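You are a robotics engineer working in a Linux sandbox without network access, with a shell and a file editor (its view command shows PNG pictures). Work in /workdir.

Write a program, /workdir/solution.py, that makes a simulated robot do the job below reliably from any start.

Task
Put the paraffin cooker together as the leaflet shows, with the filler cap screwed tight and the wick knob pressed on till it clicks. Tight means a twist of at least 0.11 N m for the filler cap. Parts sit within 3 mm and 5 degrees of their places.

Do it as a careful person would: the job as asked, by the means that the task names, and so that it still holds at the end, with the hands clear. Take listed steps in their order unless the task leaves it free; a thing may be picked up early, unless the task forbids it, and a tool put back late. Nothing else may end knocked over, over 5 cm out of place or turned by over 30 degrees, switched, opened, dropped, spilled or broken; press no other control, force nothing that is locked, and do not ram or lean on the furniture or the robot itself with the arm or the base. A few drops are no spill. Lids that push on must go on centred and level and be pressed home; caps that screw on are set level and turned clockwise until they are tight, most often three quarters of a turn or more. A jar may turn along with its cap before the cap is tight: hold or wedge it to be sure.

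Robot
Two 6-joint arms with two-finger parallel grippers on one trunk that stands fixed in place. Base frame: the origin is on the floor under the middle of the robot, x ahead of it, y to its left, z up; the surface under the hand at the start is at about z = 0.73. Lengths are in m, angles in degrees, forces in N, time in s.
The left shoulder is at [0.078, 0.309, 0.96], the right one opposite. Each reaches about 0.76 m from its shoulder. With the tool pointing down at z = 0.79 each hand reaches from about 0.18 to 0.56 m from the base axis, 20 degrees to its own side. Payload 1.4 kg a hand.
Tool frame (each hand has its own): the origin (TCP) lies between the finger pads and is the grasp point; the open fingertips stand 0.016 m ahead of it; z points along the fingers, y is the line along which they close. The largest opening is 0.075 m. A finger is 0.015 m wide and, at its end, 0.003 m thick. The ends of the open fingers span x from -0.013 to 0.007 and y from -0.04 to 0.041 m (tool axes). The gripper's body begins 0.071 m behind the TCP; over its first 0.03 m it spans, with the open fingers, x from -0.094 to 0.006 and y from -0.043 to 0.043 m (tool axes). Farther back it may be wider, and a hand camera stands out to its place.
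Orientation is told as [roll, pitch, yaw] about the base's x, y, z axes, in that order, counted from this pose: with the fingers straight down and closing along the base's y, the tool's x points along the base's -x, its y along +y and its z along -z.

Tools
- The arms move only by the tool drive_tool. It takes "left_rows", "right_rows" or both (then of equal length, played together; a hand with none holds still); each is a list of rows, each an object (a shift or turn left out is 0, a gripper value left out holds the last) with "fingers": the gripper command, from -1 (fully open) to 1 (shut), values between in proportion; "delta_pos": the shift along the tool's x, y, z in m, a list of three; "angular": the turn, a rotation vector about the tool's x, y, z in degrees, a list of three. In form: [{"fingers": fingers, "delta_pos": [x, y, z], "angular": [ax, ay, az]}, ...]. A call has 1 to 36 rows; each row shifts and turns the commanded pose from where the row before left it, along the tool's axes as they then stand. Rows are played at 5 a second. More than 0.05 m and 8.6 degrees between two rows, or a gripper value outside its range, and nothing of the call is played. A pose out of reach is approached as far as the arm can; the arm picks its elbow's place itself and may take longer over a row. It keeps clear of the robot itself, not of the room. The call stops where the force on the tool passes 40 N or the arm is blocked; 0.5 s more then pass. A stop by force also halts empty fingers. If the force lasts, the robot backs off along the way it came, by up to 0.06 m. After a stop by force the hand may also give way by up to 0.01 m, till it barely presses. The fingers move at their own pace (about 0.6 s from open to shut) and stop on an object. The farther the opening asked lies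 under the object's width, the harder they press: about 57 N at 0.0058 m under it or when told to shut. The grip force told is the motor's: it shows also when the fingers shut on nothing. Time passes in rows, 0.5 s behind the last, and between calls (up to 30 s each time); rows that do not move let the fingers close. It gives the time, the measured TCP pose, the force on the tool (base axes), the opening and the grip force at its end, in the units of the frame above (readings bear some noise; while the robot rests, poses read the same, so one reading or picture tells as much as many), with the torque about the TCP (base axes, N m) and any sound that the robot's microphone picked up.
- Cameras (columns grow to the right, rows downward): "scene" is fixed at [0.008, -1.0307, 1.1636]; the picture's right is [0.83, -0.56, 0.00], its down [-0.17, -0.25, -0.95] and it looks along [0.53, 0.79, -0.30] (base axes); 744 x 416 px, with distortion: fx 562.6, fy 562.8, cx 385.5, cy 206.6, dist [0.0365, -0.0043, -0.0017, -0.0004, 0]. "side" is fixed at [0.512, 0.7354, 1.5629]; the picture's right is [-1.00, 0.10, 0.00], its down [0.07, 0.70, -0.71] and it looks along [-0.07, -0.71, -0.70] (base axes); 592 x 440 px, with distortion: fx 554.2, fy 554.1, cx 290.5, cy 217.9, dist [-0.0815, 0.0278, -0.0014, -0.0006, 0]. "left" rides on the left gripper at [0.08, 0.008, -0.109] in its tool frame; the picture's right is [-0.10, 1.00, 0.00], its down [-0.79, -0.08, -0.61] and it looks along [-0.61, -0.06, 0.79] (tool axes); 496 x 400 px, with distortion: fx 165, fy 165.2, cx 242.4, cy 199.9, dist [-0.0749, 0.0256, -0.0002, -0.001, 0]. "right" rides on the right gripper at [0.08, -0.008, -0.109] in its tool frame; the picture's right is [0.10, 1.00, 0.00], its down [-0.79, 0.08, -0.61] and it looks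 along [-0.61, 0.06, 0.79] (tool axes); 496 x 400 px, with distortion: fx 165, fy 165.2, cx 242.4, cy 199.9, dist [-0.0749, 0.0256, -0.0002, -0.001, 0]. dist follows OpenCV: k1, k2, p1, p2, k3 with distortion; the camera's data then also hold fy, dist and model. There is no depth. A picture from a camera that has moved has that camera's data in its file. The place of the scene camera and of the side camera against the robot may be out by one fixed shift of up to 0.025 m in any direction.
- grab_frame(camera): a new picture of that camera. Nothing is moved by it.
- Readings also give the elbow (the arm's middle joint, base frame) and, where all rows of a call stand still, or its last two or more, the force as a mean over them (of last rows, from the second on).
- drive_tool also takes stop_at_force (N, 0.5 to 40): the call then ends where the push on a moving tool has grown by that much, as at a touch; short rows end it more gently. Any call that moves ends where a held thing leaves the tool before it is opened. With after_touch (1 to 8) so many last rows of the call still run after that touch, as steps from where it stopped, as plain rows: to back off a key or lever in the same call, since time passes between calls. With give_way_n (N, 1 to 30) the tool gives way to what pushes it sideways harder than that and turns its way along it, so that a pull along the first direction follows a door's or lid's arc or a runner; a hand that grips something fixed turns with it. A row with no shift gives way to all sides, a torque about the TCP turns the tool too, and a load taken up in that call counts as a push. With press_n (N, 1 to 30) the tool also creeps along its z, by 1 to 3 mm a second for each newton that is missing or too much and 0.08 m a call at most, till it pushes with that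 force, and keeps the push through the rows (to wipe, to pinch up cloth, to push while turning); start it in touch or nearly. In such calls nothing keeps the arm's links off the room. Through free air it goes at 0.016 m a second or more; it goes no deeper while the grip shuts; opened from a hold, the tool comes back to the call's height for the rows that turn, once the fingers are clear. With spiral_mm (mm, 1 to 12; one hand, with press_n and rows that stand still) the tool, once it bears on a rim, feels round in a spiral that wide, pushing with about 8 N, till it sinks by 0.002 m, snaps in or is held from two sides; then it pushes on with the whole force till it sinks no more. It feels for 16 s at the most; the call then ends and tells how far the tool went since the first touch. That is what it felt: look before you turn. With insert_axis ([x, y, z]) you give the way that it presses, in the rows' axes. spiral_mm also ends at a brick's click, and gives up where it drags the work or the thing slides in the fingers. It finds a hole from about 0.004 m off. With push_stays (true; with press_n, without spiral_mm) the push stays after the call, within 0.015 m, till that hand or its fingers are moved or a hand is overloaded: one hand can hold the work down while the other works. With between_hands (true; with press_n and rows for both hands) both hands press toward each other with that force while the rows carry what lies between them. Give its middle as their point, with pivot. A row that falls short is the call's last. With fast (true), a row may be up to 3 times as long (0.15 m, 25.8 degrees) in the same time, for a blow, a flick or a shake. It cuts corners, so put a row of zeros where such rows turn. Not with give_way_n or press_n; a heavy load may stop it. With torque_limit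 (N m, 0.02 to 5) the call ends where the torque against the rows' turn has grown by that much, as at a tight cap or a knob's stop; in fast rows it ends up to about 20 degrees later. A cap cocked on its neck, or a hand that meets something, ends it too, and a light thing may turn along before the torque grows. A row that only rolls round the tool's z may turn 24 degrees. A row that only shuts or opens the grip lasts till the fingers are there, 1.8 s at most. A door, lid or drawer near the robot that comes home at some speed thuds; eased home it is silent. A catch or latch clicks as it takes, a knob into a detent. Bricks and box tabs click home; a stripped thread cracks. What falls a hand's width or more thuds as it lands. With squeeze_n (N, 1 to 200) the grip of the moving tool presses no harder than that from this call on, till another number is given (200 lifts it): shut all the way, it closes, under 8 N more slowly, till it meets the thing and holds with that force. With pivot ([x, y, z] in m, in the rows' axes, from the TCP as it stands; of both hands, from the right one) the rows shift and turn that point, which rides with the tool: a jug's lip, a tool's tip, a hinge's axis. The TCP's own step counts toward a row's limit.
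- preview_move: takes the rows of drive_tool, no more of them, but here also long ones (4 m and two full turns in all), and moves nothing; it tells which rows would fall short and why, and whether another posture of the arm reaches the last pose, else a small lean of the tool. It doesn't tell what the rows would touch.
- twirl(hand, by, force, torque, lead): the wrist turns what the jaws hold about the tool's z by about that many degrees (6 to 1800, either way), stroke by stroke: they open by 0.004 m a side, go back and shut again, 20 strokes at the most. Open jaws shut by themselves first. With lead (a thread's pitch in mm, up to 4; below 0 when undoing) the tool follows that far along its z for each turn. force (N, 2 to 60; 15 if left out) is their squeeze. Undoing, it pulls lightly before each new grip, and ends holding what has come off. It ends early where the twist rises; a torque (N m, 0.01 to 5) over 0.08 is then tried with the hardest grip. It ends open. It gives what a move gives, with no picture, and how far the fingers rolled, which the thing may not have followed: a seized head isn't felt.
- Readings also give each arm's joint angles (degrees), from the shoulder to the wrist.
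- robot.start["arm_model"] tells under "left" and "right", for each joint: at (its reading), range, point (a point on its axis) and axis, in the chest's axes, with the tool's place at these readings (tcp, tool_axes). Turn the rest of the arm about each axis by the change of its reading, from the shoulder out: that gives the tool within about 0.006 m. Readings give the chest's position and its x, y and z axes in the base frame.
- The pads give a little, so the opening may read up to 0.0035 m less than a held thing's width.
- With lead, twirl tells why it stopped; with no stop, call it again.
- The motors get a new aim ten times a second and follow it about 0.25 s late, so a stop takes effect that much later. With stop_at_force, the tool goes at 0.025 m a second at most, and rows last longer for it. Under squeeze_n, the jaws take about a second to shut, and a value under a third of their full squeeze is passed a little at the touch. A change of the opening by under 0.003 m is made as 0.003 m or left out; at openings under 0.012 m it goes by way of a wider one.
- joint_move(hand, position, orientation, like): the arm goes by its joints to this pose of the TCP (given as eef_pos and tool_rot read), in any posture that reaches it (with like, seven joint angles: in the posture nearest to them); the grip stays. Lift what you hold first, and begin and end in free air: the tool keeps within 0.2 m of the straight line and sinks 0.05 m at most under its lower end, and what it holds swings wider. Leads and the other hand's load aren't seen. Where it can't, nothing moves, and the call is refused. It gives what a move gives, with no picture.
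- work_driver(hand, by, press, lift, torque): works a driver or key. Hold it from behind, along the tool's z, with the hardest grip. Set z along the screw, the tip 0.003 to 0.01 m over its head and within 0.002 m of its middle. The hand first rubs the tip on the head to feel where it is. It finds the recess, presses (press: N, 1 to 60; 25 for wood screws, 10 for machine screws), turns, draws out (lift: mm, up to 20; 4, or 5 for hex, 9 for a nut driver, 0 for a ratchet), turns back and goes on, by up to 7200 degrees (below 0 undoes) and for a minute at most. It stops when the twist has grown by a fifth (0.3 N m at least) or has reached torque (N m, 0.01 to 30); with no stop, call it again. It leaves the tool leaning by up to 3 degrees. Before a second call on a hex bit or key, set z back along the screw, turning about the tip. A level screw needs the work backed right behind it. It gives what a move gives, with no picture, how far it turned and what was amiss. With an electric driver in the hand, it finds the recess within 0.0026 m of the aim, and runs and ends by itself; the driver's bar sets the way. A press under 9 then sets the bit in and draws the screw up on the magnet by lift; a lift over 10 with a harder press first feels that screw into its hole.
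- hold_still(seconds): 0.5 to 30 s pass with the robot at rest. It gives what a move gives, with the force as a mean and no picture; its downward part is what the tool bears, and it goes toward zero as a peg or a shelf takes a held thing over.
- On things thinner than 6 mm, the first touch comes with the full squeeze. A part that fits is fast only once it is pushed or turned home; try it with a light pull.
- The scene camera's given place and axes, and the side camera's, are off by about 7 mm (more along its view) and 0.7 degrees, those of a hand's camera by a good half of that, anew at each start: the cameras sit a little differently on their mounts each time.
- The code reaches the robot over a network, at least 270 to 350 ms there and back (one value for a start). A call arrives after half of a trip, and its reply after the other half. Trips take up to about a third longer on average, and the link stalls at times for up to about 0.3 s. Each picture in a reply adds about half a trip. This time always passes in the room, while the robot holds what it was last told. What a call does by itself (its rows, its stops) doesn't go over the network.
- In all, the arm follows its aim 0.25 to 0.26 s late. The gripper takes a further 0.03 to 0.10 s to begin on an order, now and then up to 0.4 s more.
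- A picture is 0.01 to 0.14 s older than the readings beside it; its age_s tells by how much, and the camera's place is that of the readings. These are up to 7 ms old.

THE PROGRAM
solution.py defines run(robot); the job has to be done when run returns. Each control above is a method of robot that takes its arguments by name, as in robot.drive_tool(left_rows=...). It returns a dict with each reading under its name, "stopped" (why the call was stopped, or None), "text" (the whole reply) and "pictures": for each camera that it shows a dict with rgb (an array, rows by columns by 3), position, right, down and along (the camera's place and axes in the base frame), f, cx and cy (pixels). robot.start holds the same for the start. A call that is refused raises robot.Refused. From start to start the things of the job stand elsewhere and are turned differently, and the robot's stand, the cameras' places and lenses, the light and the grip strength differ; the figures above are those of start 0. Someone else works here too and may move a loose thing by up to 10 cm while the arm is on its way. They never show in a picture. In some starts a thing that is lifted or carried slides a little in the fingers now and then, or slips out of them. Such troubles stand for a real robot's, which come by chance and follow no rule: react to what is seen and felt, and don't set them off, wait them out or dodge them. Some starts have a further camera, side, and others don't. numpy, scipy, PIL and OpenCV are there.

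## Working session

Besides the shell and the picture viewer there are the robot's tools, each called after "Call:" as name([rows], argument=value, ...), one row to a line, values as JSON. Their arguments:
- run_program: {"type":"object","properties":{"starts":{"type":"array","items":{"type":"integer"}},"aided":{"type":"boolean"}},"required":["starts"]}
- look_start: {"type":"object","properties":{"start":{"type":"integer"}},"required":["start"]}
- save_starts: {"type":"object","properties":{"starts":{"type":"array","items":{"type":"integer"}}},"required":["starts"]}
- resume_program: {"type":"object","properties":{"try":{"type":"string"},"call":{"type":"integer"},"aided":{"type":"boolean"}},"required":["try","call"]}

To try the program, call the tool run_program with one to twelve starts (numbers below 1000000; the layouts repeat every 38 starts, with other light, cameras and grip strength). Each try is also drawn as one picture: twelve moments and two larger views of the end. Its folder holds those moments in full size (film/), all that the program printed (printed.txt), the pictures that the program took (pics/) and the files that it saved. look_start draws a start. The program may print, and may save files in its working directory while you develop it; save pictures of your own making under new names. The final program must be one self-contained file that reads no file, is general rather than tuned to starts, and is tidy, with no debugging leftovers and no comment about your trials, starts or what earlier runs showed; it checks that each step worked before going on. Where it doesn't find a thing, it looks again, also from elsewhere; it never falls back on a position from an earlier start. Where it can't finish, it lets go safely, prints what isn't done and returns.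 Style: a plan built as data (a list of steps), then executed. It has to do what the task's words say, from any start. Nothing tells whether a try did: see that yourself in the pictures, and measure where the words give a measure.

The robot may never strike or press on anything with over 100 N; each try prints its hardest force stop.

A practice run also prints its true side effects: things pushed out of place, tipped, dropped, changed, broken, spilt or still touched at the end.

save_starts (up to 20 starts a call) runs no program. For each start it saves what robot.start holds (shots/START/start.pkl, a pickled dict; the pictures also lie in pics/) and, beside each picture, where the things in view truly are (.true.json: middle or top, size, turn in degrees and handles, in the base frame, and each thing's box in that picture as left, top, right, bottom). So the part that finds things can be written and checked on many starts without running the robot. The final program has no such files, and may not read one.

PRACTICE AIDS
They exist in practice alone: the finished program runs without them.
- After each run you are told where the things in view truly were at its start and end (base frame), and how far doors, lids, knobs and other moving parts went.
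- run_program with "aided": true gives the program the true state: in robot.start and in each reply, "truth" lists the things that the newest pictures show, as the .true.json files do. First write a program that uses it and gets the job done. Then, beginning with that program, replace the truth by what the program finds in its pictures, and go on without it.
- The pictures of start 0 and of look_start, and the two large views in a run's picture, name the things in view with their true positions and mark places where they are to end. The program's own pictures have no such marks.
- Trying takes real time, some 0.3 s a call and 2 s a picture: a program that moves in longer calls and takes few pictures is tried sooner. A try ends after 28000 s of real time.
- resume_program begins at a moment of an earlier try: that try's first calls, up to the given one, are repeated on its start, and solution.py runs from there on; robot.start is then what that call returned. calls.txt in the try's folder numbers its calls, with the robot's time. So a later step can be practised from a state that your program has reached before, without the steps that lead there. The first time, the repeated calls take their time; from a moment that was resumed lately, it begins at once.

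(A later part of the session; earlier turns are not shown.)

```bash
cd /workdir; ls; wc -l src/*.py solution.py; cat build.sh; ls runs | tail -30
```

```text
__pycache__
ba.py
build.sh
capinfo.py
dev.py
dev2.py
ed.py
fake.py
fd.py
fitshape.py
mont.py
pics
plan.py
rebuild.py
rect.py
relinfo.py
replay.py
runs
sec.sh
shots
show.py
solution.py
src
src_013b
src_old
start0
swell.py
t1.py
t10.py
t11.py
t12.py
t13.py
t14.py
t15.py
t16.py
t17.py
t18.py
t19.py
t2.py
t20.py
t21.py
t22.py
t23.py
t24.py
t25.py
t26.py
t27.py
t28.py
t29.py
t3.py
t30.py
t31.py
t32.py
t33.py
t34.py
t35.py
t36.py
t37.py
t38.py
t39.py
t4.py
t40.py
t41.py
t5.py
t6.py
t7.py
t8.py
t9.py
tools_layout.py
v
   119 src/arm.py
    97 src/devlog.py
   102 src/find.py
    86 src/geom.py
    48 src/hand.py
   258 src/job.py
    75 src/kin0.py
   289 src/motion.py
   126 src/parts.py
   244 src/scene.py
   108 src/shape.py
    28 src/t_cal.py
    28 src/t_ctl.py
   301 src/track.py
    79 src/view.py
   333 src/work.py
    92 src/x1.py
    26 src/x2.py
    31 src/x3.py
     5 src/x4.py
    27 src/xr.py
  2190 solution.py
  4692 total
#!/bin/bash
# build.sh [dev tails...]
cd /workdir/src; M="geom.py shape.py view.py hand.py parts.py arm.py track.py motion.py find.py scene.py work.py job.py"
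for f in "$@"; do M="$M $f.py"; done
cat $M > ../solution.py; python3 -m py_compile ../solution.py
007_start7
007_start8
008_start6
009_start2
009_start6
009_start8
010_start2
010_start36
010_start37
010_start6
010_start7
010_start8
011_start34
011_start37
012_start37
013_start42
013_start43
013_start48
013_start52
013_start53
013_start55
013_start60
013_start61
013_start63
013_start65
013_start72
013_start75
014_start43
015_start65
016_start65
```

```bash
cd /workdir; cat src/job.py
```

```text
# --------------------------------------------------------------------------- the job

class Step:
    """What to do with which part. `heights` are a seat's over, mouth and floor on the tank, in mm."""

    def __init__(self, action, name, kind=None, places=(), heights=()):
        self.action, self.name, self.kind, self.places, self.heights = action, name, kind, places, heights


MIDDLE = [(0, 0)]
PLAN = [
    Step('put in', 'filler strainer', STRAINER, [NECK], (79, 78.4, 56)),
    Step('put in', 'wick knob', KNOB, [SPINDLE], (86, 86, 72)),
    Step('click', 'wick knob'),
    Step('put in', 'filler cap', CAP, [NECK], (89, 88, 74.5)),
    Step('screw', 'filler cap'),
    Step('put in', 'wick carrier', CARRIER, MIDDLE, (83, 74, 50)),
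    Step('put in', 'inner flame tube', INNER_TUBE, MIDDLE, (90, 88, 72)),
    Step('put in', 'outer flame tube', OUTER_TUBE, MIDDLE, (158, 74, 66)),
    Step('put in', 'burner jacket', JACKET, MIDDLE, (158, 75, 66)),
    Step('put in', 'flame spreader', SPREADER, MIDDLE, (161, 157, 147)),
    *(Step('put in', f'leg {number}', LEG, SOCKETS, IN_SOCKET) for number in (1, 2, 3, 4)),
    Step('put in', 'cooker top', TOP, MIDDLE, (177, 175, 163)),
    Step('put in', 'pot stand', POT_STAND, MIDDLE, (194, 192, 178)),
]
ATTEMPTS = 8
TIGHT, MOST_TURN, CAP_DOWN = 0.22, 1100 * DEG, 69 * MM
SOCKET_GRIP, CAP_GRIP = Grip(19, 59, gap=7), Grip(34, 81.5, gap=6)


class Job(Handling):
    def __init__(self, robot):
        super().__init__(robot, [Thing(step.name, step.kind) for step in PLAN if step.kind])
        self.clicked = False

    def carry_out(self, step):
        part = next(part for part in self.parts if part.name == step.name)
        action = {'put in': self.put_in, 'click': self.click, 'screw': self.screw}[step.action]
        for attempt in range(1, ATTEMPTS + 1):
            try:
                self.find_lost()
                return action(part, step)
            except Trouble as trouble:
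                if attempt == ATTEMPTS:
                    raise
                print(f'{step.action} {step.name}: {trouble}; trying again')
                self.free_hands(part if isinstance(trouble, Moved) else None)

    def free_hands(self, keep=None):
        """Sets down what is held, but for `keep`, and takes the fingers off what they touch."""
        for hand in self.hands:
            if hand.held is None:
                self.back_off(hand)
        for hand in self.hands:
            tries = 0
            for seat in self.free_seats(hand.held, hand.held.place) if hand.held not in (None, keep) else ():
                try:
                    self.set_down(hand, seat)
                except NoWay:
                    continue
                except Trouble:
                    tries += 1
                if hand.held is None or tries == 4:
                    break

    def back_off(self, hand):
        room = self.room(hand)
        if room.clearance(hand.balls(hand.joints, hand.load)) < 0.008:
            hand.slide(hand.reading)
            hand.jaws(min(hand.opening + 0.012, WIDEST))
            hand.glide(shifted(hand.tool, 0.03 * UP), step=0.006)

    # ----- the actions

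    def put_in(self, part, step):
        if part.parent is self.tank:
            return
        seats = [Seat(self.tank, at, *step.heights) for at in step.places]
        seat = max((seat for seat in seats if not self.is_taken(seat, part)),
                   key=lambda seat: np.linalg.norm(seat.frame(0)[:3, 3] - self.hands[0].base))
        if not isinstance(part.parent, Hand):
            ways = self.ways(part, seat)
            if not ways:
                self.bring_nearer(part, seat)
                ways = self.ways(part, seat)
            if not ways:
                raise Trouble(f'no hand can bring the {part.name} to its place')
            self.take(part, ways[0])
        hand = part.parent
        self.set_down(hand, seat)
        self.clicked |= part.kind is KNOB and 'snap' in hand.heard
        low, high = self.heights_seen(hand, part, seat.floor, seat.mouth)
        if low < max(0.25, high - 0.15):
            part.pose = shifted(part.pose, (seat.mouth - seat.floor) * UP)
            self.tracker.reparent(part, None)
            if high < 0.45:
                part.lose()
            raise Trouble(f'the {part.name} is not seen in its place')

    def heights_seen(self, hand, part, *heights):
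        """How well a new picture shows a part on the tank at each of these heights; it is left at the first."""
        shot, qualities = self.shoot(hand), []
        self.follow(shot, self.tank, slack=NUDGED)
        for height in heights[::-1]:
            part.pose = frame(np.r_[part.pose[:2, 3], height], part.pose[:3, :3])
            fit = self.tracker.measure(shot, part)
            qualities.append(fit.quality if fit.count >= 15 else 0.4)
        return qualities[::-1]

    def click(self, knob, _):
        """Presses the knob down with shut fingers till it is heard to click."""
        if self.clicked:
            return

        def pose(height, angles):
            return fingertips_on(knob.place + (knob.kind.height + height) * UP, *angles)

        options = []
        for hand in self.hands:
            room = self.room(hand, knob, parked=True)
            options += [(hand.strain(room, rising(pose(0, angles), 0.02), hand.bare(0)) + 2 * angles[1] ** 2
                         + 0.5 * (self.room(hand).clearance(hand.balls(hand.joints, hand.load)) > 0.03), hand, angles)
                        for angles in itertools.product(YAWS, LEANS)]
        cost, hand, angles = min(options, key=lambda option: option[0])
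        if not np.isfinite(cost):
            raise Trouble('no hand reaches the knob')
        self.park(self.other(hand))
        self.go(hand, pose(0.015, angles))
        self.look(hand, self.tank)
        hand.jaws(0.0)
        hand.heard = ''
        hand.glide(pose(0.005, angles))
        hand.touch_down(pose(-0.006, angles), 8)
        hand.press(range(8, 41, 4), lambda: 'snap' in hand.heard)
        self.clicked = 'snap' in hand.heard
        hand.glide(shifted(hand.tool, 0.015 * UP), step=0.005)
        self.tracker.loosen(self.tank, spread_of(0.7, 0, 0, 0.5))
        if not self.clicked:
            raise Trouble('the knob did not click')

    def on_tank(self, grip, at, yaw, lean):
        return grip.tool(apply(self.tank.world, np.r_[at, 0] * MM), yaw, lean)

    def screw_plan(self, cap):
        """A hand, socket, heading and lean that hold the tank, and the other hand's lean and stroke."""
        yaws, best = np.arange(-180, 180, 10) * DEG, (np.inf,)
        for holder in self.hands:
            turner, room = self.other(holder), self.room(holder, parked=True)
            holds = []
            for at in sorted(SOCKETS, key=lambda at: np.linalg.norm(np.subtract(at, NECK)))[2:]:
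                for lean in LEANS[4::2]:
                    holds.append(min((holder.strain(room, rising(self.on_tank(SOCKET_GRIP, at, yaw, lean), 0.03),
                                                    holder.bare(SOCKET_GRIP.opening), 3), at, yaw, lean) for yaw in YAWS))
            for strain, *hold in (hold for hold in holds if np.isfinite(hold[0])):
                room = self.room(turner, cap)
                room.other = holder.balls(holder.posture(self.on_tank(SOCKET_GRIP, *hold))[0], holder.bare(0.019))
                for lean in LEANS[:6]:
                    free = [np.isfinite(turner.strain(room, rising(self.on_tank(CAP_GRIP, NECK, yaw, lean), 0.025),
                                                      turner.bare(CAP_GRIP.opening), 3)) for yaw in yaws]
                    runs = [list(run) for good, run in itertools.groupby(range(len(yaws)), free.__getitem__) if good]
                    stroke = yaws[max(runs, key=len, default=[0])]
                    if len(stroke) > 3:
                        cost = 0.3 * strain + 20 / min(len(stroke) - 1, 14) + lean
                        cut = max(len(stroke) - 13, 0) // 2
                        best = min(best, (cost, holder, hold, lean, stroke[cut:len(stroke) - cut][::-1]),
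                                   key=lambda plan: plan[0])
        if not np.isfinite(best[0]):
            raise Trouble('the hands cannot hold the tank and turn the cap at once')
        return best[1:]

    def screw(self, cap, _):
        """One hand holds the tank by a socket while the other turns the cap, stroke by stroke."""
        holder, hold, lean, stroke = self.screw_plan(cap)
        turner, first, length = self.other(holder), stroke[0], stroke[0] - stroke[-1]

        def pose(turn):
            return self.on_tank(CAP_GRIP, NECK, first - turn, lean)

        def progress():
            return length / 2 + wrap(first - length / 2 - tool_yaw(turner.tool))

        self.park(turner)
        self.close_round(holder, SOCKET_GRIP, lambda: self.on_tank(SOCKET_GRIP, *hold))
        self.tracker.loosen(self.tank, spread_of(1, 0, 0, 1))
        self.close_round(turner, CAP_GRIP, lambda: pose(0))
        for strokes_left in range(int(MOST_TURN / length), -1, -1):
            tight = self.twist_cap(turner, pose, progress, length)
            turner.slide(turner.reading)
            turner.jaws(CAP_GRIP.opening)
            self.tracker.loosen(self.tank, spread_of(0.7, 0, 0, 0.5))
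            if tight or not strokes_left:
                break
            turner.play([turner.reading_for(pose(turn)) for turn in np.linspace(progress(), 0, int(length / DEG / 7) + 1)])
            turner.rest()
            self.look(turner, self.tank)
            turner.glide(pose(0))
            turner.jaws(0.0)
        turner.glide(shifted(turner.tool, 0.025 * UP), step=0.006)
        holder.slide(holder.reading)
        holder.jaws(SOCKET_GRIP.opening)
        holder.glide(shifted(holder.tool, 0.03 * UP), step=0.006)
        self.tracker.loosen(self.tank, spread_of(1.5, 0, 0, 1))
        if not tight:
            raise Trouble('the cap does not get tight')
        low, high = self.heights_seen(turner, cap, CAP_DOWN, CAP_DOWN + 0.006)
        if low < high - 0.1:
            raise Trouble('the cap is not seen to be down on its neck')

    def close_round(self, hand, grip, pose):
        """Grips something on the tank."""
        hand.jaws(grip.opening)
        self.go(hand, shifted(pose(), 0.025 * UP))
        self.look(hand, self.tank)
        hand.glide(shifted(pose(), 0.025 * UP))
        if not hand.lower(pose()):
            raise Trouble(f'the {hand.name} fingers met something on the tank')
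        hand.jaws(0.0)
        if not grip.holds(hand.opening):
            raise Trouble(f'the {hand.name} fingers missed their hold on the tank')

    @staticmethod
    def twist_cap(hand, pose, progress, length):
        """Turns the gripped cap through one stroke; tells whether it got tight.

        Where the twist ends the turn early, the hand goes on in small steps and reads the twist after each.
        """
        def turn_to(turns, **options):
            return hand.play([hand.reading_for(shifted(pose(turn), -(0.0015 + 0.0005 * turn) * UP)) for turn in turns],
                             **options)

        turn = 0
        while turn < length - 5 * DEG:
            if turn_to([*np.arange(turn + 5 * DEG, length, 5 * DEG), length], torque_limit=0.7 * TIGHT):
                break
            turn = progress()
            for _ in range(6):
                turn = min(turn + 4 * DEG, length)
                turn_to([turn] * 2)
                if hand.moment[2] > TIGHT:
                    return True
        return hand.moment[2] > TIGHT


def run(robot):
    job, left = Job(robot), list(PLAN)
    try:
        job.take_stock()
        while left:
            job.carry_out(left[0])
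            left.pop(0)
    except (Trouble, robot.Refused) as trouble:
        print(f'Stopped: {trouble}. Not done: ' + ', '.join(f'{step.action} {step.name}' for step in left))
    try:
        job.free_hands()
        for hand in job.hands:
            job.park(hand)
    except (Trouble, robot.Refused) as trouble:
        print(f'The hands could not be taken clear: {trouble}.')
```

```bash
cd /workdir; cat src/work.py
```

```text
# --------------------------------------------------------------------------- handling parts

LEANS = np.array([0, 10, 20, 28, 35, 42, 48, 54, 62, 70]) * DEG
BACK_LEANS = np.array([-10, -20, -28]) * DEG
YAWS = np.arange(24) * 15 * DEG
HOVER = 0.012
# Where a part is tried round its seat: mm along and across the camera's line of sight.
PROBES = [(0, 0), (0, 0), (-1, 0), (1, 0), (0, -1), (0, 1), (0, 0), (-2, 0), (2, 0), (-1, -1.5), (1, 1.5)]


class Seat:
    """A place for a part on the thing `base`, or on the table; in mm.

    The part's foot clears everything at `over`, meets the seat's rim at `mouth` and ends at `floor`.
    """

    def __init__(self, base, at, over=0, mouth=0, floor=0):
        self.base, self.at = base, np.array([*at, 0]) * MM
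        self.over, self.mouth, self.floor = over * MM, mouth * MM, floor * MM
        self.rise = self.over + HOVER - self.floor

    def frame(self, height):
        return (on_table(0, 0) if self.base is None else self.base.world) @ frame(self.at + height * UP)

    def height(self, part):
        return apply(inverse(self.frame(0)), part.place)[2]


class Way:
    """Which hand takes a part, and how."""

    def __init__(self, cost, hand, grip, lean, yaw):
        self.cost, self.hand, self.grip, self.lean, self.yaw = cost, hand, grip, lean, yaw

    def tool(self, part):
        return self.grip.tool(part.place, self.yaw + (heading(part.world) if part.kind.keyed else 0), self.lean)


def fingertips_on(point, yaw, lean, roll=0.0):
    """The tool's frame that sets the shut fingers' lowest edge on a point."""
    R = attitude(yaw, lean) @ rot_z(roll)
    corners = np.array([(x, y, 16) for x in (FINGER[0, 1], FINGER_FRONT) for y in (-3, 3)]) * MM @ R.T
    over = corners[:, 2] - corners[:, 2].min()
    lowest = np.average(corners - over[:, None] * UP, 0, np.exp(-over / 0.003))
    return frame(point - lowest, R)


def raking(kind, foot, toward, R, held):
    """The tool's frame, with axes R, that puts the end of a held leg against the back of a part."""
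    axis, rim = R @ held[:3, 2], 2 * kind.bulk[0, 5]
    touch = foot - (kind.radius + LEG.radius) * toward + rim * UP
    return frame(touch - axis * (rim - 0.006) / axis[2] - R @ held[:3, 3], R)


class Handling(Scene):
    """Taking parts and setting them down."""

    def __init__(self, robot, parts):
        super().__init__(robot, parts)
        self.setbacks = collections.Counter()

    # ----- choosing

    def ways(self, part, seat, start=None):
        """The ways of taking a part, from `start` if that is given, to a seat; the easiest first."""
        kind, found = part.kind, []
        for hand in self.hands:
            room = self.room(hand, part, parked=True)
            for grip in kind.grips:
                yaws, load = YAWS[::6] if grip.square else YAWS, hand.bare(grip.opening)
                for lean in LEANS if seat.base else (*BACK_LEANS, *LEANS):
                    def strains(T, rise):
                        turn = heading(T) if kind.keyed else 0
                        return np.array([hand.strain(room, rising(grip.tool(T[:3, 3], turn + yaw, lean), rise), load)
                                         for yaw in yaws])

                    total = strains(part.world if start is None else start, self.headroom(part, grip))
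                    if np.isfinite(total).any():
                        setting = strains(seat.frame(seat.floor), seat.rise)
                        total += np.resize(setting.reshape(-1, len(yaws) // 4 if kind.keyed else 1).min(0), len(yaws))
                        cost = total.min() + 1.5 * (lean - 0.15) ** 2 + (0, 1.5, np.inf)[self.setbacks[part, hand, lean]]
                        found.append(Way(cost, hand, grip, lean, yaws[total.argmin()]))
        return sorted((way for way in found if np.isfinite(way.cost)), key=lambda way: way.cost)

    @staticmethod
    def headroom(part, grip):
        """How far the hand rises for its fingers to be over a part."""
        return part.kind.height - grip.tip + HOVER

    def free_seats(self, part, near):
        """Where a part can stand for a while, the nearest to a point first."""
        if part.kind is LEG:
            seats = [Seat(self.rack, at, *IN_RACK) for at in RACK_HOLES]
            seats += [Seat(self.tank, at, *IN_SOCKET) for at in SOCKETS]
            seats = [seat for seat in seats if not self.is_taken(seat, part)]
        else:
            room, seats = Room(self.placed(part)), []
            for x, y in np.mgrid[WORKTOP[0]:WORKTOP[1]:0.03, WORKTOP[2]:WORKTOP[3]:0.03].reshape(2, -1).T:
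                if (self.table @ (x, y, 1)).max() < 0 and self.room_round(room, part, (x, y, TABLE)) > 0.025:
                    seats.append(Seat(None, (x / MM, y / MM)))
        return sorted(seats, key=lambda seat: np.linalg.norm(seat.frame(0)[:2, 3] - near[:2]))

    def is_taken(self, seat, but=None):
        return any(leg is not but and leg.parent is seat.base and np.linalg.norm((leg.pose[:3, 3] - seat.at)[:2]) < 0.01
                   for leg in self.legs)

    @staticmethod
    def room_round(room, part, foot):
        """How far a part standing here keeps from everything else."""
        outline = np.array(ring(part.kind.radius, 0.012, 0, 16) + ring(0.6 * part.kind.radius, 0.012, 0))
        return room.clearance(outline + np.r_[foot, 0], table=False)

    # ----- taking

    def take(self, part, way):
        hand, grip = way.hand, way.grip
        self.setbacks[part, hand, way.lean] += 1
        self.park(self.other(hand))
        hand.jaws(grip.opening)
        self.go(hand, shifted(way.tool(part), self.headroom(part, grip) * UP))
        self.look(hand, part)
        hand.glide(shifted(way.tool(part), self.headroom(part, grip) * UP))
        if not hand.lower(way.tool(part)):
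            raise Trouble(f'the fingers met something on the way down to the {part.name}')
        self.look(hand, part)
        hand.glide(way.tool(part))
        hand.jaws(0.0)
        if not grip.holds(hand.opening):
            hand.jaws(grip.opening)
            self.tracker.loosen(part, NUDGED)
            raise Trouble(f'the fingers missed the {part.name}')
        lift = HOVER + (0 if part.parent is None else 0.025)
        self.tracker.reparent(part, hand)
        hand.held, hand.grip = part, grip
        self.setbacks.clear()
        self.centre_in_hand(hand, spread_of(0.4, 0.3, 0.7, 0.7))
        hand.glide(shifted(hand.tool, lift * UP), step=0.005)

    def centre_in_hand(self, hand, spread):
        """The held part may have shifted, but the fingers keep it in their middle."""
        part = hand.held
        back = inverse(part.pose)
        pinch, across = apply(back, PINCH), back[:3, 1]
        self.tracker.loosen(part, spread, pinch)
        self.tracker.loosen_along(part, across * 0.002)
        axis = pinch[2] * UP
        row = np.zeros(len(self.tracker.cov))
        row[part.slots] = np.r_[across, np.cross(axis, across)]
        self.tracker.constrain(row, -apply(part.pose, axis)[1] - hand.grip.offset[1], 0.0005)

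    # ----- setting down

    def aim_at(self, hand, seat):
        """A function that gives the tool's frame for each height of the held part over a seat."""
        def aim(turn):
            return lambda height: turned(seat.frame(height), turn) @ inverse(hand.held.pose)

        room, load = self.room(hand, parked=True), hand.bare(hand.grip.release)
        aims = [aim(turn) for turn in (YAWS[::6] if hand.held.kind.keyed and seat.base else YAWS)]
        strains = [hand.strain(room, rising(aim(seat.floor), seat.rise), load, 0) for aim in aims]
        if not np.isfinite(min(strains)):
            raise NoWay(f'the {hand.name} hand cannot bring the {hand.held.name} there')
        return aims[np.argmin(strains)]

    def set_down(self, hand, seat):
        part, base, aim = hand.held, [seat.base] if seat.base else [], self.aim_at(hand, seat)
        self.park(self.other(hand))
        self.go(hand, aim(seat.over + HOVER))
        self.tracker.loosen(part, spread_of(0.3, 0.3, 0.4, 0.2))
        self.look(hand, *base, part)
        if part.kind is TOP and base:
            self.hover(hand, seat)
            self.find_sockets(hand)
        aim = self.hover(hand, seat)
        hand.heard = ''
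        for off in PROBES if base else PROBES[:2]:
            hand.lower(aim(seat.mouth + 0.005))
            self.look(hand, *base)
            self.feed(hand, seat, aim, rot_z(tool_yaw(hand.tool)) @ np.r_[off, 0] * MM)
            if seat.height(part) < seat.floor + 0.0035:
                return self.let_go(hand, seat)
            if base:
                self.caught_on_rim(hand, seat)
            hand.glide(shifted(hand.tool, max(seat.mouth + 0.016 - seat.height(part), 0.004) * UP), step=0.005)
            self.look(hand, *base, part)
        hand.glide(aim(seat.over + HOVER), step=0.005)
        raise Trouble(f'the {part.name} does not go into its place')

    def hover(self, hand, seat):
        """Holds the part level over its seat; gives the aim for it."""
        aim = self.aim_at(hand, seat)
        if span(hand.tool, aim(seat.over + HOVER))[1] > 10 * DEG:
            self.go(hand, aim(seat.over + HOVER))
        hand.glide(aim(seat.over + HOVER))
        return aim

    @staticmethod
    def feed(hand, seat, aim, off):
        """Lowers the part into its seat, taking out on the way what the joints' friction adds sideways."""
        trim = off
        for height in seat.mouth + np.array([4, 3, 2, 1]) * MM if seat.base else ():
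            hand.slide(hand.reading_for(shifted(aim(height), trim)), 0.002)
            miss = (seat.frame(0)[:3, 3] + off - hand.held.place) * [1, 1, 0]
            trim = trim + np.clip(0.7 * miss, -0.0008, 0.0008)
        hand.touch_down(shifted(aim(seat.floor - 0.005), trim))

    def caught_on_rim(self, hand, seat):
        """A part that bears on its seat's rim tells its height, which the camera cannot tell from its distance."""
        part, gap = hand.held, seat.mouth - seat.height(hand.held)
        self.centre_in_hand(hand, spread_of(0.5, 0.5, 1, 0.5))
        self.tracker.loosen_along(part, unit(apply(inverse(part.pose), hand.eye[:3, 3])) * 0.003)
        if abs(gap) < 0.005:
            self.tracker.constrain((self.tracker.sensitivity(part) - self.tracker.sensitivity(seat.base))[2], gap, 0.0005)
        self.tracker.loosen(seat.base, spread_of(0.5, 0, 0, 0.3))

    def let_go(self, hand, seat):
        part, grip = hand.held, hand.grip
        if seat.base is not None:
            self.tracker.loosen(seat.base, spread_of(0.7, 0, 0, 0.5))
        hand.slide(hand.reading)
        hand.jaws(grip.release)
        hand.held = None
        if seat.base is None:
            self.tracker.put(part, None, on_table(*part.place[:2], heading(part.world)), ON_TABLE)
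        else:
            turn = heading(inverse(seat.base.world) @ part.world)
            self.tracker.put(part, seat.base, frame(seat.at + seat.floor * UP, rot_z(turn)), spread_of(0.5, 0.7, 0.5, 1))
        hand.glide(shifted(hand.tool, (self.headroom(part, grip) + 0.003) * UP), step=0.006)

    def find_sockets(self, hand):
        """The other hand looks under the held top to see how its sockets stand."""
        part, other = hand.held, self.other(hand)
        other.jaws(WIDEST)
        room, views = self.room(other), []
        for far, bearing, aside, lean in itertools.product((0.21, 0.25, 0.3), YAWS, (-0.6, 0, 0.6), (62, 72)):
            R = attitude(bearing + aside, lean * DEG)
            T = frame(part.place - far * rot_z(bearing)[:, 0] + 0.008 * UP - R @ other.eye[:3, 3], R)
            cost = other.strain(room, [T], other.load, 8) + 8 * far + 0.5 * abs(aside) + span(other.tool, T)[0]
            views += [(cost, T)] if np.isfinite(cost) else []
        looks = 0
        for _, T in sorted(views, key=lambda view: view[0]):
            try:
                self.go(other, T)
            except NoWay:
                continue
            shot, looks = self.look(other, self.tank, part), looks + 1
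            if self.find_heading(part, TOP_SOCKETS, [shot], 90) > 0.2:
                part.kind = TOP_SOCKETS
                good = self.follow(shot, part).good
                part.kind = TOP
                if good:
                    return self.park(other)
            if looks == 4:
                break
        raise Trouble("the top's sockets are not to be seen")

    # ----- going by stages

    def bring_nearer(self, part, seat):
        """Moves a part to where it can be taken to its seat from."""
        middle = (part.place + seat.frame(0)[:3, 3]) / 2
        for stage in self.free_seats(part, middle * [0.8, 1, 1])[:12]:
            first = self.ways(part, stage)
            if not first:
                continue
            if self.ways(part, seat, stage.frame(stage.floor)):
                self.take(part, first[0])
                return self.set_down(first[0].hand, stage)
        self.rake(part, seat)

    def rake_goals(self, part, seat):
        """Places on straight, free lines from a part where a hand could take it; the best first."""
        things, goals = Room(self.placed(part)), []
        least = min(self.room_round(things, part, part.place), 0.008)
        for bearing in np.arange(105, 256, 15) * DEG:
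            for far in np.arange(0.02, 0.17, 0.02):
                goal = part.place + far * rot_z(bearing)[:, 0]
                if self.room_round(things, part, goal) < least:
                    break
                ways = self.ways(part, seat, frame(goal))
                if ways:
                    goals.append((ways[0].cost + 20 * far, goal))
                    if ways[0].cost < 4.5:
                        break
        return [goal for _, goal in sorted(goals, key=lambda entry: entry[0])]

    def rake_plan(self, part, seat):
        """A goal for the part, a leg with its hole and the way to take it, and the hand's attitude for raking."""
        holes = {leg: Seat(self.rack, leg.pose[:2, 3] / MM, *IN_RACK) for leg in self.legs if leg.parent is self.rack}
        takes = [(leg, way) for leg in holes for way in self.ways(leg, holes[leg]) if way.lean > 25 * DEG]
        for goal in self.rake_goals(part, seat)[:10]:
            plans = []
            for leg, way in takes:
                hand, held = way.hand, inverse(way.grip.tool(np.zeros(3), 0, way.lean))
                room, load = self.room(hand, part, leg, parked=True), hand.laden(way.grip.width, LEG, held)
                outward = np.arctan2(*(part.place - hand.base)[1::-1])
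                for aside, slant in itertools.product(np.arange(-40, 41, 10) * DEG, np.array([10, 20, 30]) * DEG):
                    R = attitude(outward + aside, way.lean + slant)
                    poses = [raking(part.kind, foot, unit(goal - part.place), R, held) for foot in
                             np.linspace(part.place - 0.012 * unit(goal - part.place), goal, 4)]
                    cost = hand.strain(room, [*poses, *rising(poses[0], part.kind.height + HOVER)], load, 3)
                    if np.isfinite(cost) and hand.sees(poses[0], part.place):
                        plans.append((cost + way.cost + 2 * slant, goal, leg, holes[leg], way, R))
            if plans:
                return min(plans, key=lambda plan: plan[0])[1:]
        raise Trouble(f'the {part.name} is out of reach')

    def rake(self, part, seat):
        """Draws a part within reach, stroke by stroke, with a leg that then goes back into the rack."""
        goal, leg, hole, way, R = self.rake_plan(part, seat)
        hand, height = way.hand, (part.kind.height + HOVER) * UP

        def behind(gap):
            toward = unit(goal - part.place)
            return raking(part.kind, part.place - gap * toward, toward, R, leg.pose)

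        self.take(leg, way)
        self.go(hand, shifted(behind(0.012), height))
        self.look(hand, leg)
        if not hand.lower(behind(0.012)):
            raise Trouble(f'the leg met something on the way down to the {part.name}')
        for _ in range(8):
            self.look(hand, part, leg)
            left = goal - part.place
            stroke = min(np.linalg.norm(left), 0.03)
            if stroke < 0.012:
                break
            hand.glide(behind(0.005), step=0.005)
            hand.slide(hand.reading_for(behind(-stroke)), 0.004)
            hand.slide(hand.reading_for(behind(0.005 - stroke)), 0.004)
            self.tracker.put(part, None, shifted(part.world, stroke * unit(left)), ON_TABLE)
        hand.glide(shifted(hand.tool, height), step=0.006)
        self.set_down(hand, hole)
```

```bash
cd /workdir; cat src/scene.py src/parts.py
```

```text
# --------------------------------------------------------------------------- the scene

# Places of the tool from which the table is seen: x, y, heading and lean (degrees).
VIEWS = {'left': [(0.27, 0.40, 15, 12), (0.42, 0.32, 40, 22), (0.35, 0.30, -55, 30), (0.50, 0.20, -30, 28),
                  (0.28, 0.18, -5, 28), (0.36, 0.05, -55, 20), (0.33, 0.00, 25, 18)],
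         'right': [(0.25, -0.50, 0, 20), (0.36, -0.48, 30, 33), (0.45, -0.35, -15, 30), (0.33, -0.30, -10, 10),
                   (0.42, -0.28, 45, 15), (0.45, -0.02, 25, 25), (0.30, -0.08, -15, 18)]}
VIEW_HEIGHTS = (0.96, 1.0)
OTHER_VIEWS = [(0.06, 0.05, -20), (-0.03, -0.06, 20)]
WORKTOP = (0.13, 0.85, -0.72, 0.56)
FOUND = 0.27
ON_TABLE, NUDGED, SLID = spread_of(4, 0.1, 0.05, 2), spread_of(4, 0.1, 0.1, 3), spread_of(3, 4, 4, 2)


class Moved(Trouble):
    """A thing has to be looked for."""


def on_table(x, y, turn=0.0):
    return frame((x, y, TABLE), rot_z(turn))


def around(place, reach):
    return place[0] - reach, place[0] + reach, place[1] - reach, place[1] + reach


class Scene:
    """What is known about the things on the table, and how more is found out."""

    def __init__(self, robot, parts):
        self.hands = [Hand(robot, 'left'), Hand(robot, 'right')]
        self.parts = parts
        self.legs = [part for part in parts if part.kind is LEG]
        self.top = next(part for part in parts if part.kind is TOP)
        self.tank, self.rack = Thing('tank', TANK), Thing('leg rack', RACK)
        self.others = [Thing('candle pack', PACK), Thing('leaflet', LEAFLET), Thing('second leaflet', LEAFLET)]
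        self.tracker = Tracker(self.hands, [self.tank, self.rack, *parts, *self.others])
        self.trusted, self.table = set(), None
        for hand in self.hands:
            self.tracker.seat_camera(hand.first_shot)

    def other(self, hand):
        return self.hands[hand is self.hands[0]]

    def placed(self, *but):
        return [(t.world, t.kind) for t in self.tracker.known() if t not in but and not isinstance(t.parent, Hand)]

    def room(self, hand, *but, parked=False):
        """What is in this hand's way, with the other hand where it is or else parked."""
        other = self.other(hand)
        stand = hand.footing(hand.errors) @ frame(TABLE * UP)
        return Room([*self.placed(*but), (stand, ROBOT_STAND)],
                    other.balls(other.rest_joints if parked else other.joints, other.load))

    def go(self, hand, T):
        hand.travel(self.room(hand), hand.joints_for(T))

    def park(self, hand):
        if span(hand.command, hand.chain(hand.rest_joints)[0])[0] > 0.02:
            hand.travel(self.room(hand), hand.rest_joints)

    # ----- following known things

    def shoot(self, hand):
        shot = hand.shoot()
        self.tracker.arrive(hand, shot.reading)
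        return shot

    def follow(self, shot, thing, least=0.35, slack=None):
        """Takes in where a picture shows a thing, which may have shifted by about `slack`."""
        fit = self.tracker.measure(shot, thing)
        if slack is not None:
            loose = self.tracker.measure(shot, thing, slack)
            if loose.count >= 15 and loose.quality > max(fit.quality + 0.08, 0.45):
                self.tracker.loosen(thing, slack, thing.kind.middle)
                fit = loose
        fit.good = fit.count >= 15 and fit.quality > least and fit.surprise < 5
        if fit.good:
            self.tracker.accept(fit)
        return fit

    def look(self, hand, *wanted):
        """Takes a picture; the wanted things have to be about where they are thought to be."""
        shot, gone = self.shoot(hand), []
        for thing in wanted:
            held = isinstance(thing.parent, Hand)
            fit = self.follow(shot, thing, slack=SLID if held else NUDGED)
            if not fit.good and fit.count >= 15 and not held:
                gone.append(thing)
        for thing in (self.tank, *self.parts):
            if thing not in wanted and not thing.lost and thing.parent is None:
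                if np.linalg.norm(thing.place - shot.camera[:3, 3]) < 0.36:
                    fit = self.follow(shot, thing, 0.45)
                    if fit.count >= 25 and fit.quality < 0.2 and thing not in self.trusted:
                        gone.append(thing)
        for thing in gone:
            (self.rack if thing.parent is self.rack else thing).lose()
        if gone:
            raise Moved(f'the {gone[0].name} is not where it was')
        return shot

    def settle(self, shots, *things):
        """Fits things to many pictures, the clearest fits first; gives how many were good."""
        left = [(shot, thing) for shot in shots for thing in things]
        left = [(s, t) for s, t in left if np.linalg.norm(t.place - s.camera[:3, 3]) < 0.42 + 1.5 * t.kind.radius]
        left.sort(key=lambda pair: np.linalg.norm(pair[1].place - pair[0].camera[:3, 3]))
        count = len(left)
        for least in (0.62, 0.55, 0.48, 0.4):
            for shot, thing in list(left):
                self.tracker.arrive(shot.arm, shot.reading)
                if self.follow(shot, thing, least).good:
                    left.remove((shot, thing))
        return count - len(left)

    # ----- finding things

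    def views(self, offset=(0, 0, 0)):
        """The views that a free hand can take, shifted by x, y and a turn in degrees."""
        found = []
        for hand in self.hands:
            room = self.room(hand, parked=True)
            for x, y, yaw, lean in VIEWS[hand.name] if hand.held is None else ():
                for z in VIEW_HEIGHTS:
                    T = frame((x + offset[0], y + offset[1], z), attitude((yaw + offset[2]) * DEG, lean * DEG))
                    q, reach = hand.posture(T)
                    if reach > 0 and hand.gap(room, q, hand.load) > 0.012:
                        found.append((hand, T))
                        break
        return found

    def survey(self, views):
        shots = []
        for hand, T in views:
            self.park(self.other(hand))
            if hand.opening < WIDEST - 0.005:
                hand.jaws(WIDEST)
            with contextlib.suppress(NoWay):
                self.go(hand, T)
                shots.append(self.shoot(hand))
        return shots

    def find_tank(self, shots):
        """Finds the two big green things, and from them how the arms and their cameras are off."""
        places = [T for _, T in likely_places([Clues(shot, []) for shot in shots], GREEN_RING, WORKTOP, 0.01)]
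        first = places[0]
        second = next((T for T in places if span(first, T)[0] > 0.17), None)
        if second is None:
            return False
        self.tank.kind, before = BARE_TANK, self.tracker.state()

        def agreement(pair):
            qualities = []
            for thing, T in zip((self.tank, self.top), pair):
                self.tracker.put(thing, None, T, spread_of(12, 0.1, 0.05, 0.1))
            for thing in (self.tank, self.top):
                fits = [self.tracker.measure(shot, thing) for shot in shots]
                qualities += sorted([fit.quality for fit in fits if fit.count > 60] + [0] * 4)[-4:]
            return np.mean(qualities)

        agreement(max([(first, second), (second, first)], key=agreement))
        good = self.settle(shots, self.tank, self.top)
        self.tank.kind = TANK
        self.find_heading(self.tank, TANK, shots, 360)
        if good > 8 and self.settle(shots, self.tank) > 3:
            return True
        self.tracker.restore(before)
        return False

    def find_heading(self, thing, kind, shots, period):
        """Turns a thing about its axis to where the pictures show its details."""
        clues, turns = [Clues(shot, []) for shot in shots], np.arange(-period / 2, period / 2, 2) * DEG
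        values = [scores(clues, kind, turned(thing.world, turn)[None])[0] for turn in turns]
        self.tracker.turn(thing, turns[np.argmax(values)])
        self.tracker.loosen(thing, spread_of(0, 0, 0, 2))
        return max(values)

    def find(self, thing, shots, area=WORKTOP, turns=(0,)):
        """Searches pictures for a thing that stands on the table."""
        kind = {RACK: FULL_RACK, TANK: BARE_TANK}.get(thing.kind, thing.kind)
        known = [t for t in self.tracker.known() if t.parent is not thing and not isinstance(t.parent, Hand)]
        clues, room = [Clues(shot, known) for shot in shots], Room([(t.world, t.kind) for t in known])
        step = np.clip(kind.radius / 8, 0.003, 0.005)
        for value, T in likely_places(clues, kind, area, step, [on_table(0, 0, turn * DEG) for turn in turns]):
            if value > FOUND and room.clearance(np.c_[apply(T, kind.core), np.zeros(len(kind.core))]) > 0:
                self.tracker.put(thing, None, T, ON_TABLE)
                break
        else:
            return False
        if thing.kind in (TANK, POT_STAND):
            self.find_heading(thing, thing.kind, shots, 360 if thing is self.tank else 90)
        if thing is self.rack:
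            for leg, at in zip(self.legs, RACK_HOLES):
                if leg.pose is None:
                    self.tracker.put(leg, thing, frame(np.r_[at, IN_RACK[2]] * MM), spread_of(0.4, 0.2, 0.5, 0.1))
            self.settle(shots, *(leg for leg in self.legs if leg.parent is thing))
        if thing not in self.others:
            self.settle(shots, thing)
        return True

    def look_for(self, thing):
        """Looks for a thing near where it was last, then all over the table from other places."""
        turns = range(-80, 91, 10) if thing is self.rack else (0,)
        if thing.pose is not None:
            last = np.r_[thing.place[:2], TABLE]

            def clearness(view):
                X = apply(inverse(view[1] @ view[0].eye), last + np.array(ring(0.08, 0, 0, 8))[:, :3])
                return (~view[0].first_shot.blocked(X) / (X * X).sum(1)).sum()

            views = sorted(self.views(), key=clearness)[-3:]
            shots = self.survey(sorted(views, key=lambda view: view[0].side))
            if self.find(thing, shots, around(last, 0.16), turns):
                if np.linalg.norm(thing.place - last) < 0.005:
                    self.trusted.add(thing)
                return
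        for offset in OTHER_VIEWS:
            if self.find(thing, self.survey(self.views(offset)), WORKTOP, turns):
                return
        raise Trouble(f'the {thing.name} is not to be found')

    def take_stock(self):
        """Finds everything on the table."""
        shots = []
        for offset in [(0, 0, 0), *OTHER_VIEWS]:
            shots += self.survey(self.views(offset))
            if self.find_tank(shots):
                break
        else:
            raise Trouble('the tank is not to be found')
        pack, *leaflets = self.others
        for leaflet in leaflets:
            self.find(leaflet, shots, (0.5, 1.0, -0.4, 1.0))
        loose = [part for part in self.parts if part.kind not in (TOP, LEG)]
        for thing in [self.rack, pack, *sorted(loose, key=lambda part: -part.kind.radius)]:
            self.find(thing, shots)
        self.find_lost()
        self.table = ConvexHull([thing.place[:2] for thing in (self.tank, *self.parts)]).equations

    def find_lost(self):
        for thing in (self.tank, self.rack, *self.parts):
            if thing.lost:
                self.look_for(thing)


# --------------------------------------------------------------------------- the parts

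class Grip:
    """A way to hold a part; lengths in mm.

    The fingers, `width` apart, reach down to `tip` over the part's foot. They pinch at `ahead` and
    `aside` of its axis, seen along the hand's heading, and stand off by `gap` while they are open.
    """

    def __init__(self, width, tip, gap=9, ahead=0, aside=0, square=False):
        self.width, self.tip = width * MM, tip * MM
        self.opening = min((width + 2 * gap) * MM, WIDEST)
        self.offset = np.array([ahead, aside, 0]) * MM
        self.square = square
        self.release = max(width + 8, 13) * MM

    def holds(self, opening):
        return max(self.width - 0.005, 0.001) < opening < self.width + 0.003

    def tool(self, foot, yaw, lean):
        """The tool's frame for this grip on an upright part."""
        R = attitude(yaw, lean)
        corners = np.array([(FINGER_FRONT, 0, 16), (FINGER[0, 1], 0, 16)]) * MM
        height = self.tip - ((corners - PINCH) @ R[2]).min()
        return frame(foot + rot_z(yaw) @ self.offset + height * UP - R @ PINCH, R)


class Kind:
    """What one sort of thing looks like, what room it takes and how it is held.

    `spots` are points (x, y, z, tint) of a telling colour. `bulk` lists upright rings (x, y, inner
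    radius, outer radius, foot, top) and `slabs` boxes (least corner, greatest corner), all in mm.
    `keyed` things repeat only every quarter turn.
    """

    def __init__(self, radius, height, solids, spots=(), bulk=None, slabs=(), grips=(), keyed=False):
        self.radius, self.height = radius * MM, height * MM
        self.solids, self.grips, self.keyed = solids, grips, keyed
        self.spots = np.reshape(spots, (-1, 4)) * [MM, MM, MM, 1]
        self.middle = UP * self.height / 2
        self.solid = not slabs
        self.size = np.hypot(self.radius, self.height / 2) * 1.05
        rings = [(0, 0, 0, radius, 0, height)] if bulk is None else bulk
        rows = [(x, y, (z0 + z1) / 2, (r1 - r0) / 2 if r0 else r1, 1e4, (z1 - z0) / 2, (r1 + r0) / 2 if r0 else 0)
                for x, y, r0, r1, z0, z1 in rings]
        rows += [(*np.add(low, high) / 2, *np.subtract(high, low) / 2, -1) for low, high in slabs]
        self.bulk = np.array(rows, float) * MM
        self.core = self.bulk[:, :3] + np.maximum(self.bulk[:, 6:], 0) * [1, 0, 0]
        self.balls = MM * np.array([spot for z in np.linspace(0, height, 2 + int(height / 40))
                                    for spot in ring(radius, z, 0, int(np.clip(radius / 2.5, 6, 28)))])


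def ring(radius, height, value, count=6, at=(0, 0)):
    return [(at[0] + radius * np.cos(a), at[1] + radius * np.sin(a), height, value)
            for a in np.arange(count) * 2 * np.pi / count]


def tube(inner, outer, height):
    return Lathe([(inner, 0), (outer, 0), (outer, height), (inner, height), (inner, 0)], '.Scc.')


def puck(radius, height):
    return Lathe([(0, 0.3), (radius, 0.3), (radius, height - 0.4), (0, height - 0.4)], '.Ss.')


def rod(at=(0, 0), foot=0):
    return Lathe(np.add([(0, 0), (4, 0), (6, 2), (6, 123), (4, 125), (0, 125)], (0, foot)), '.sS.s.', ANY, at)


NECK, SPINDLE = (0, 76.9), (-76.9, 0)
SOCKETS = [(56.55 * x, 56.55 * y) for x in (1, -1) for y in (1, -1)]
IN_SOCKET = (80, 75, 49.5)
RACK_HOLES = [(x, 0) for x in (-67.5, -22.5, 22.5, 67.5)]
IN_RACK = (31, 28, 6)

GREEN_RING = Kind(99, 50, [], ring(80, 38, GREEN, 16))
BARE_TANK = Kind(99, 86, [
    Lathe([(0, 0), (88, 0), (95.8, 6), (99.2, 22), (97.3, 41.6), (92.7, 51.4), (50, 53), (50, 64.5)],
          '..ssss..', GREEN),
    Lathe([(50, 64.5), (54.8, 64.5), (54.8, 74.8), (52, 74.8), (52, 68), (26.5, 68), (26.5, 73.5), (23.6, 73.5),
           (23.6, 52), (17.9, 52), (17.9, 72.2), (13.2, 72.2), (13.2, 82.7), (0, 82.7)], '..c....c..c.s.')])
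TANK = Kind(99, 86, [
    *BARE_TANK.solids,
    Lathe([(12.4, 50), (12.4, 78.4), (9.4, 78.4), (9.4, 50)], '|cc.', ANY, NECK),
    Lathe([(6.6, 50), (6.6, 70.3), (2.2, 70.3), (2.2, 86), (0, 86)], '|c|s.', ANY, SPINDLE),
    *(Lathe([(9.6, 50), (9.6, 75), (6.3, 75), (6.3, 50)], '|cc.', ANY, at) for at in SOCKETS)],
    spots=ring(8, 66, BRASS, 6, NECK) + ring(3, 62, BRASS, 3, SPINDLE),
    bulk=[(0, 0, 0, 99, 0, 53), (0, 0, 0, 55, 0, 75), (0, 0, 0, 14, 0, 83), (*NECK, 0, 12.5, 0, 79),
          (*SPINDLE, 0, 6.6, 0, 86), *((*at, 0, 9.6, 0, 75) for at in SOCKETS)], keyed=True)
STRAINER = Kind(12, 32, [Lathe([(0, 0.4), (8.4, 0.4), (8.4, 22), (11.7, 22), (11.7, 32), (7, 32), (7, 3), (0, 3)],
                               '.S.Scc..')], ring(9, 31, LIGHT), grips=[Grip(24, 22.5)])
KNOB = Kind(15, 19, [puck(14.4, 19)], ring(9, 15, DARK), grips=[Grip(30, 4)])
CAP = Kind(17, 23, [puck(16.7, 23)], ring(11, 19, RED), grips=[Grip(34, 5)])
CARRIER = Kind(22.6, 38, [Lathe([(18.2, 0), (22.6, 0), (22.6, 23), (22.6, 38), (18.2, 38), (18.2, 0)], '.SCcc.')],
               ring(20.4, 37, LIGHT), grips=[Grip(45, 27)])
INNER_TUBE = Kind(18, 85, [tube(14.6, 17.8, 85)], ring(12, 70, DARK), grips=[Grip(36, 50)])
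OUTER_TUBE = Kind(30, 84, [tube(26.8, 29.9, 84)], ring(24, 70, DARK), grips=[Grip(60, 52)])
JACKET = Kind(50, 94, [tube(47.2, 49.9, 94.2)], bulk=[(0, 0, 47, 50, 0, 94)],
              grips=[Grip(3, 72, gap=6, aside=y) for y in (-48.5, 48.5)])
SPREADER = Kind(24, 27, [Lathe([(0, 0), (13, 0), (13, 10.4), (23.5, 10.4), (23.5, 12.4), (6.2, 12.4), (6.2, 26.5),
                                (0, 26.5)], '...ss|c.')], ring(16, 12, BRASS),
                bulk=[(0, 0, 0, 24, 0, 12.5), (0, 0, 0, 6, 0, 27)], grips=[Grip(12, 15)])
LEG = Kind(6, 125, [rod()], grips=[Grip(12, 98)])
TOP = Kind(99, 28, [Lathe([(55.7, 11.6), (98.5, 11.6), (98.5, 28.5), (96, 28.5), (96, 15), (55.7, 15), (55.7, 11.6)],
                          'sSs..s.', GREEN)], ring(77, 15, GREEN, 12),
           bulk=[(0, 0, 55, 99, 0, 15), (0, 0, 95, 99, 0, 28)],
           grips=[Grip(44, 4, aside=y) for y in (-77, 77)], keyed=True)
TOP_SOCKETS = Kind(90, 12, [Lathe([(0, 0), (9.6, 0), (9.6, 11.6)], '.S.', GREEN, at) for at in SOCKETS])
POT_STAND = Kind(92.5, 30.5, [Lathe([(85, 0), (92.5, 0), (92.5, 8.5), (85, 8.5), (85, 0)], 'ssss.', DARK),
                              *(box((33, -3, 2), (87, 3, 30.5), k * np.pi / 2, DARK) for k in range(4))],
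                 ring(88.5, 4, DARK, 12), bulk=[(0, 0, 85, 92.5, 0, 8.5)],
                 slabs=[((33, -3, 0), (87, 3, 30.5)), ((-87, -3, 0), (-33, 3, 30.5)),
                        ((-3, 33, 0), (3, 87, 30.5)), ((-3, -87, 0), (3, -33, 30.5))],
                 grips=[Grip(6, 8, ahead=x, square=True) for x in (-50, 45)], keyed=True)
RACK = Kind(92, 28, [box((-89, -17, 0), (89, 17, 28))], bulk=[], slabs=[((-90, -18, 0), (90, 18, 29))], keyed=True)
FULL_RACK = Kind(92, 131, [*RACK.solids, *(rod(at, IN_RACK[2]) for at in RACK_HOLES)], keyed=True)
PACK = Kind(80, 36, [box((-75, -27.5, 0), (75, 27.5, 36))], [(x, y, 34, BRASS) for x in (-60, 0, 60) for y in (-21, 21)],
            bulk=[], slabs=[((-77, -29, 0), (77, 29, 38))], keyed=True)
LEAFLET = Kind(225, 262, [Block([(x + dx, y, z) for dx in (0, 2) for y in (-210, 210) for x, z in ((-74, 4), (74, 261))],
                                [(0, 1), (0, 2), (1, 3), (2, 3)], LIGHT)],
               [(x, y, z, LIGHT) for x, z in ((-69, 13), (-30, 80), (69, 252)) for y in (-200, 200)], bulk=[],
               slabs=[((-76 + 19 * k, -212, 0), (110, 212, 37 + 33 * k)) for k in range(8)], keyed=True)
ROBOT_STAND = Kind(1, 1, [], bulk=[(60, y, 0, 68, 0, 270) for y in (-300, 300)],
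                   slabs=[((-120, -480, 0), (163, 480, 152))])
```

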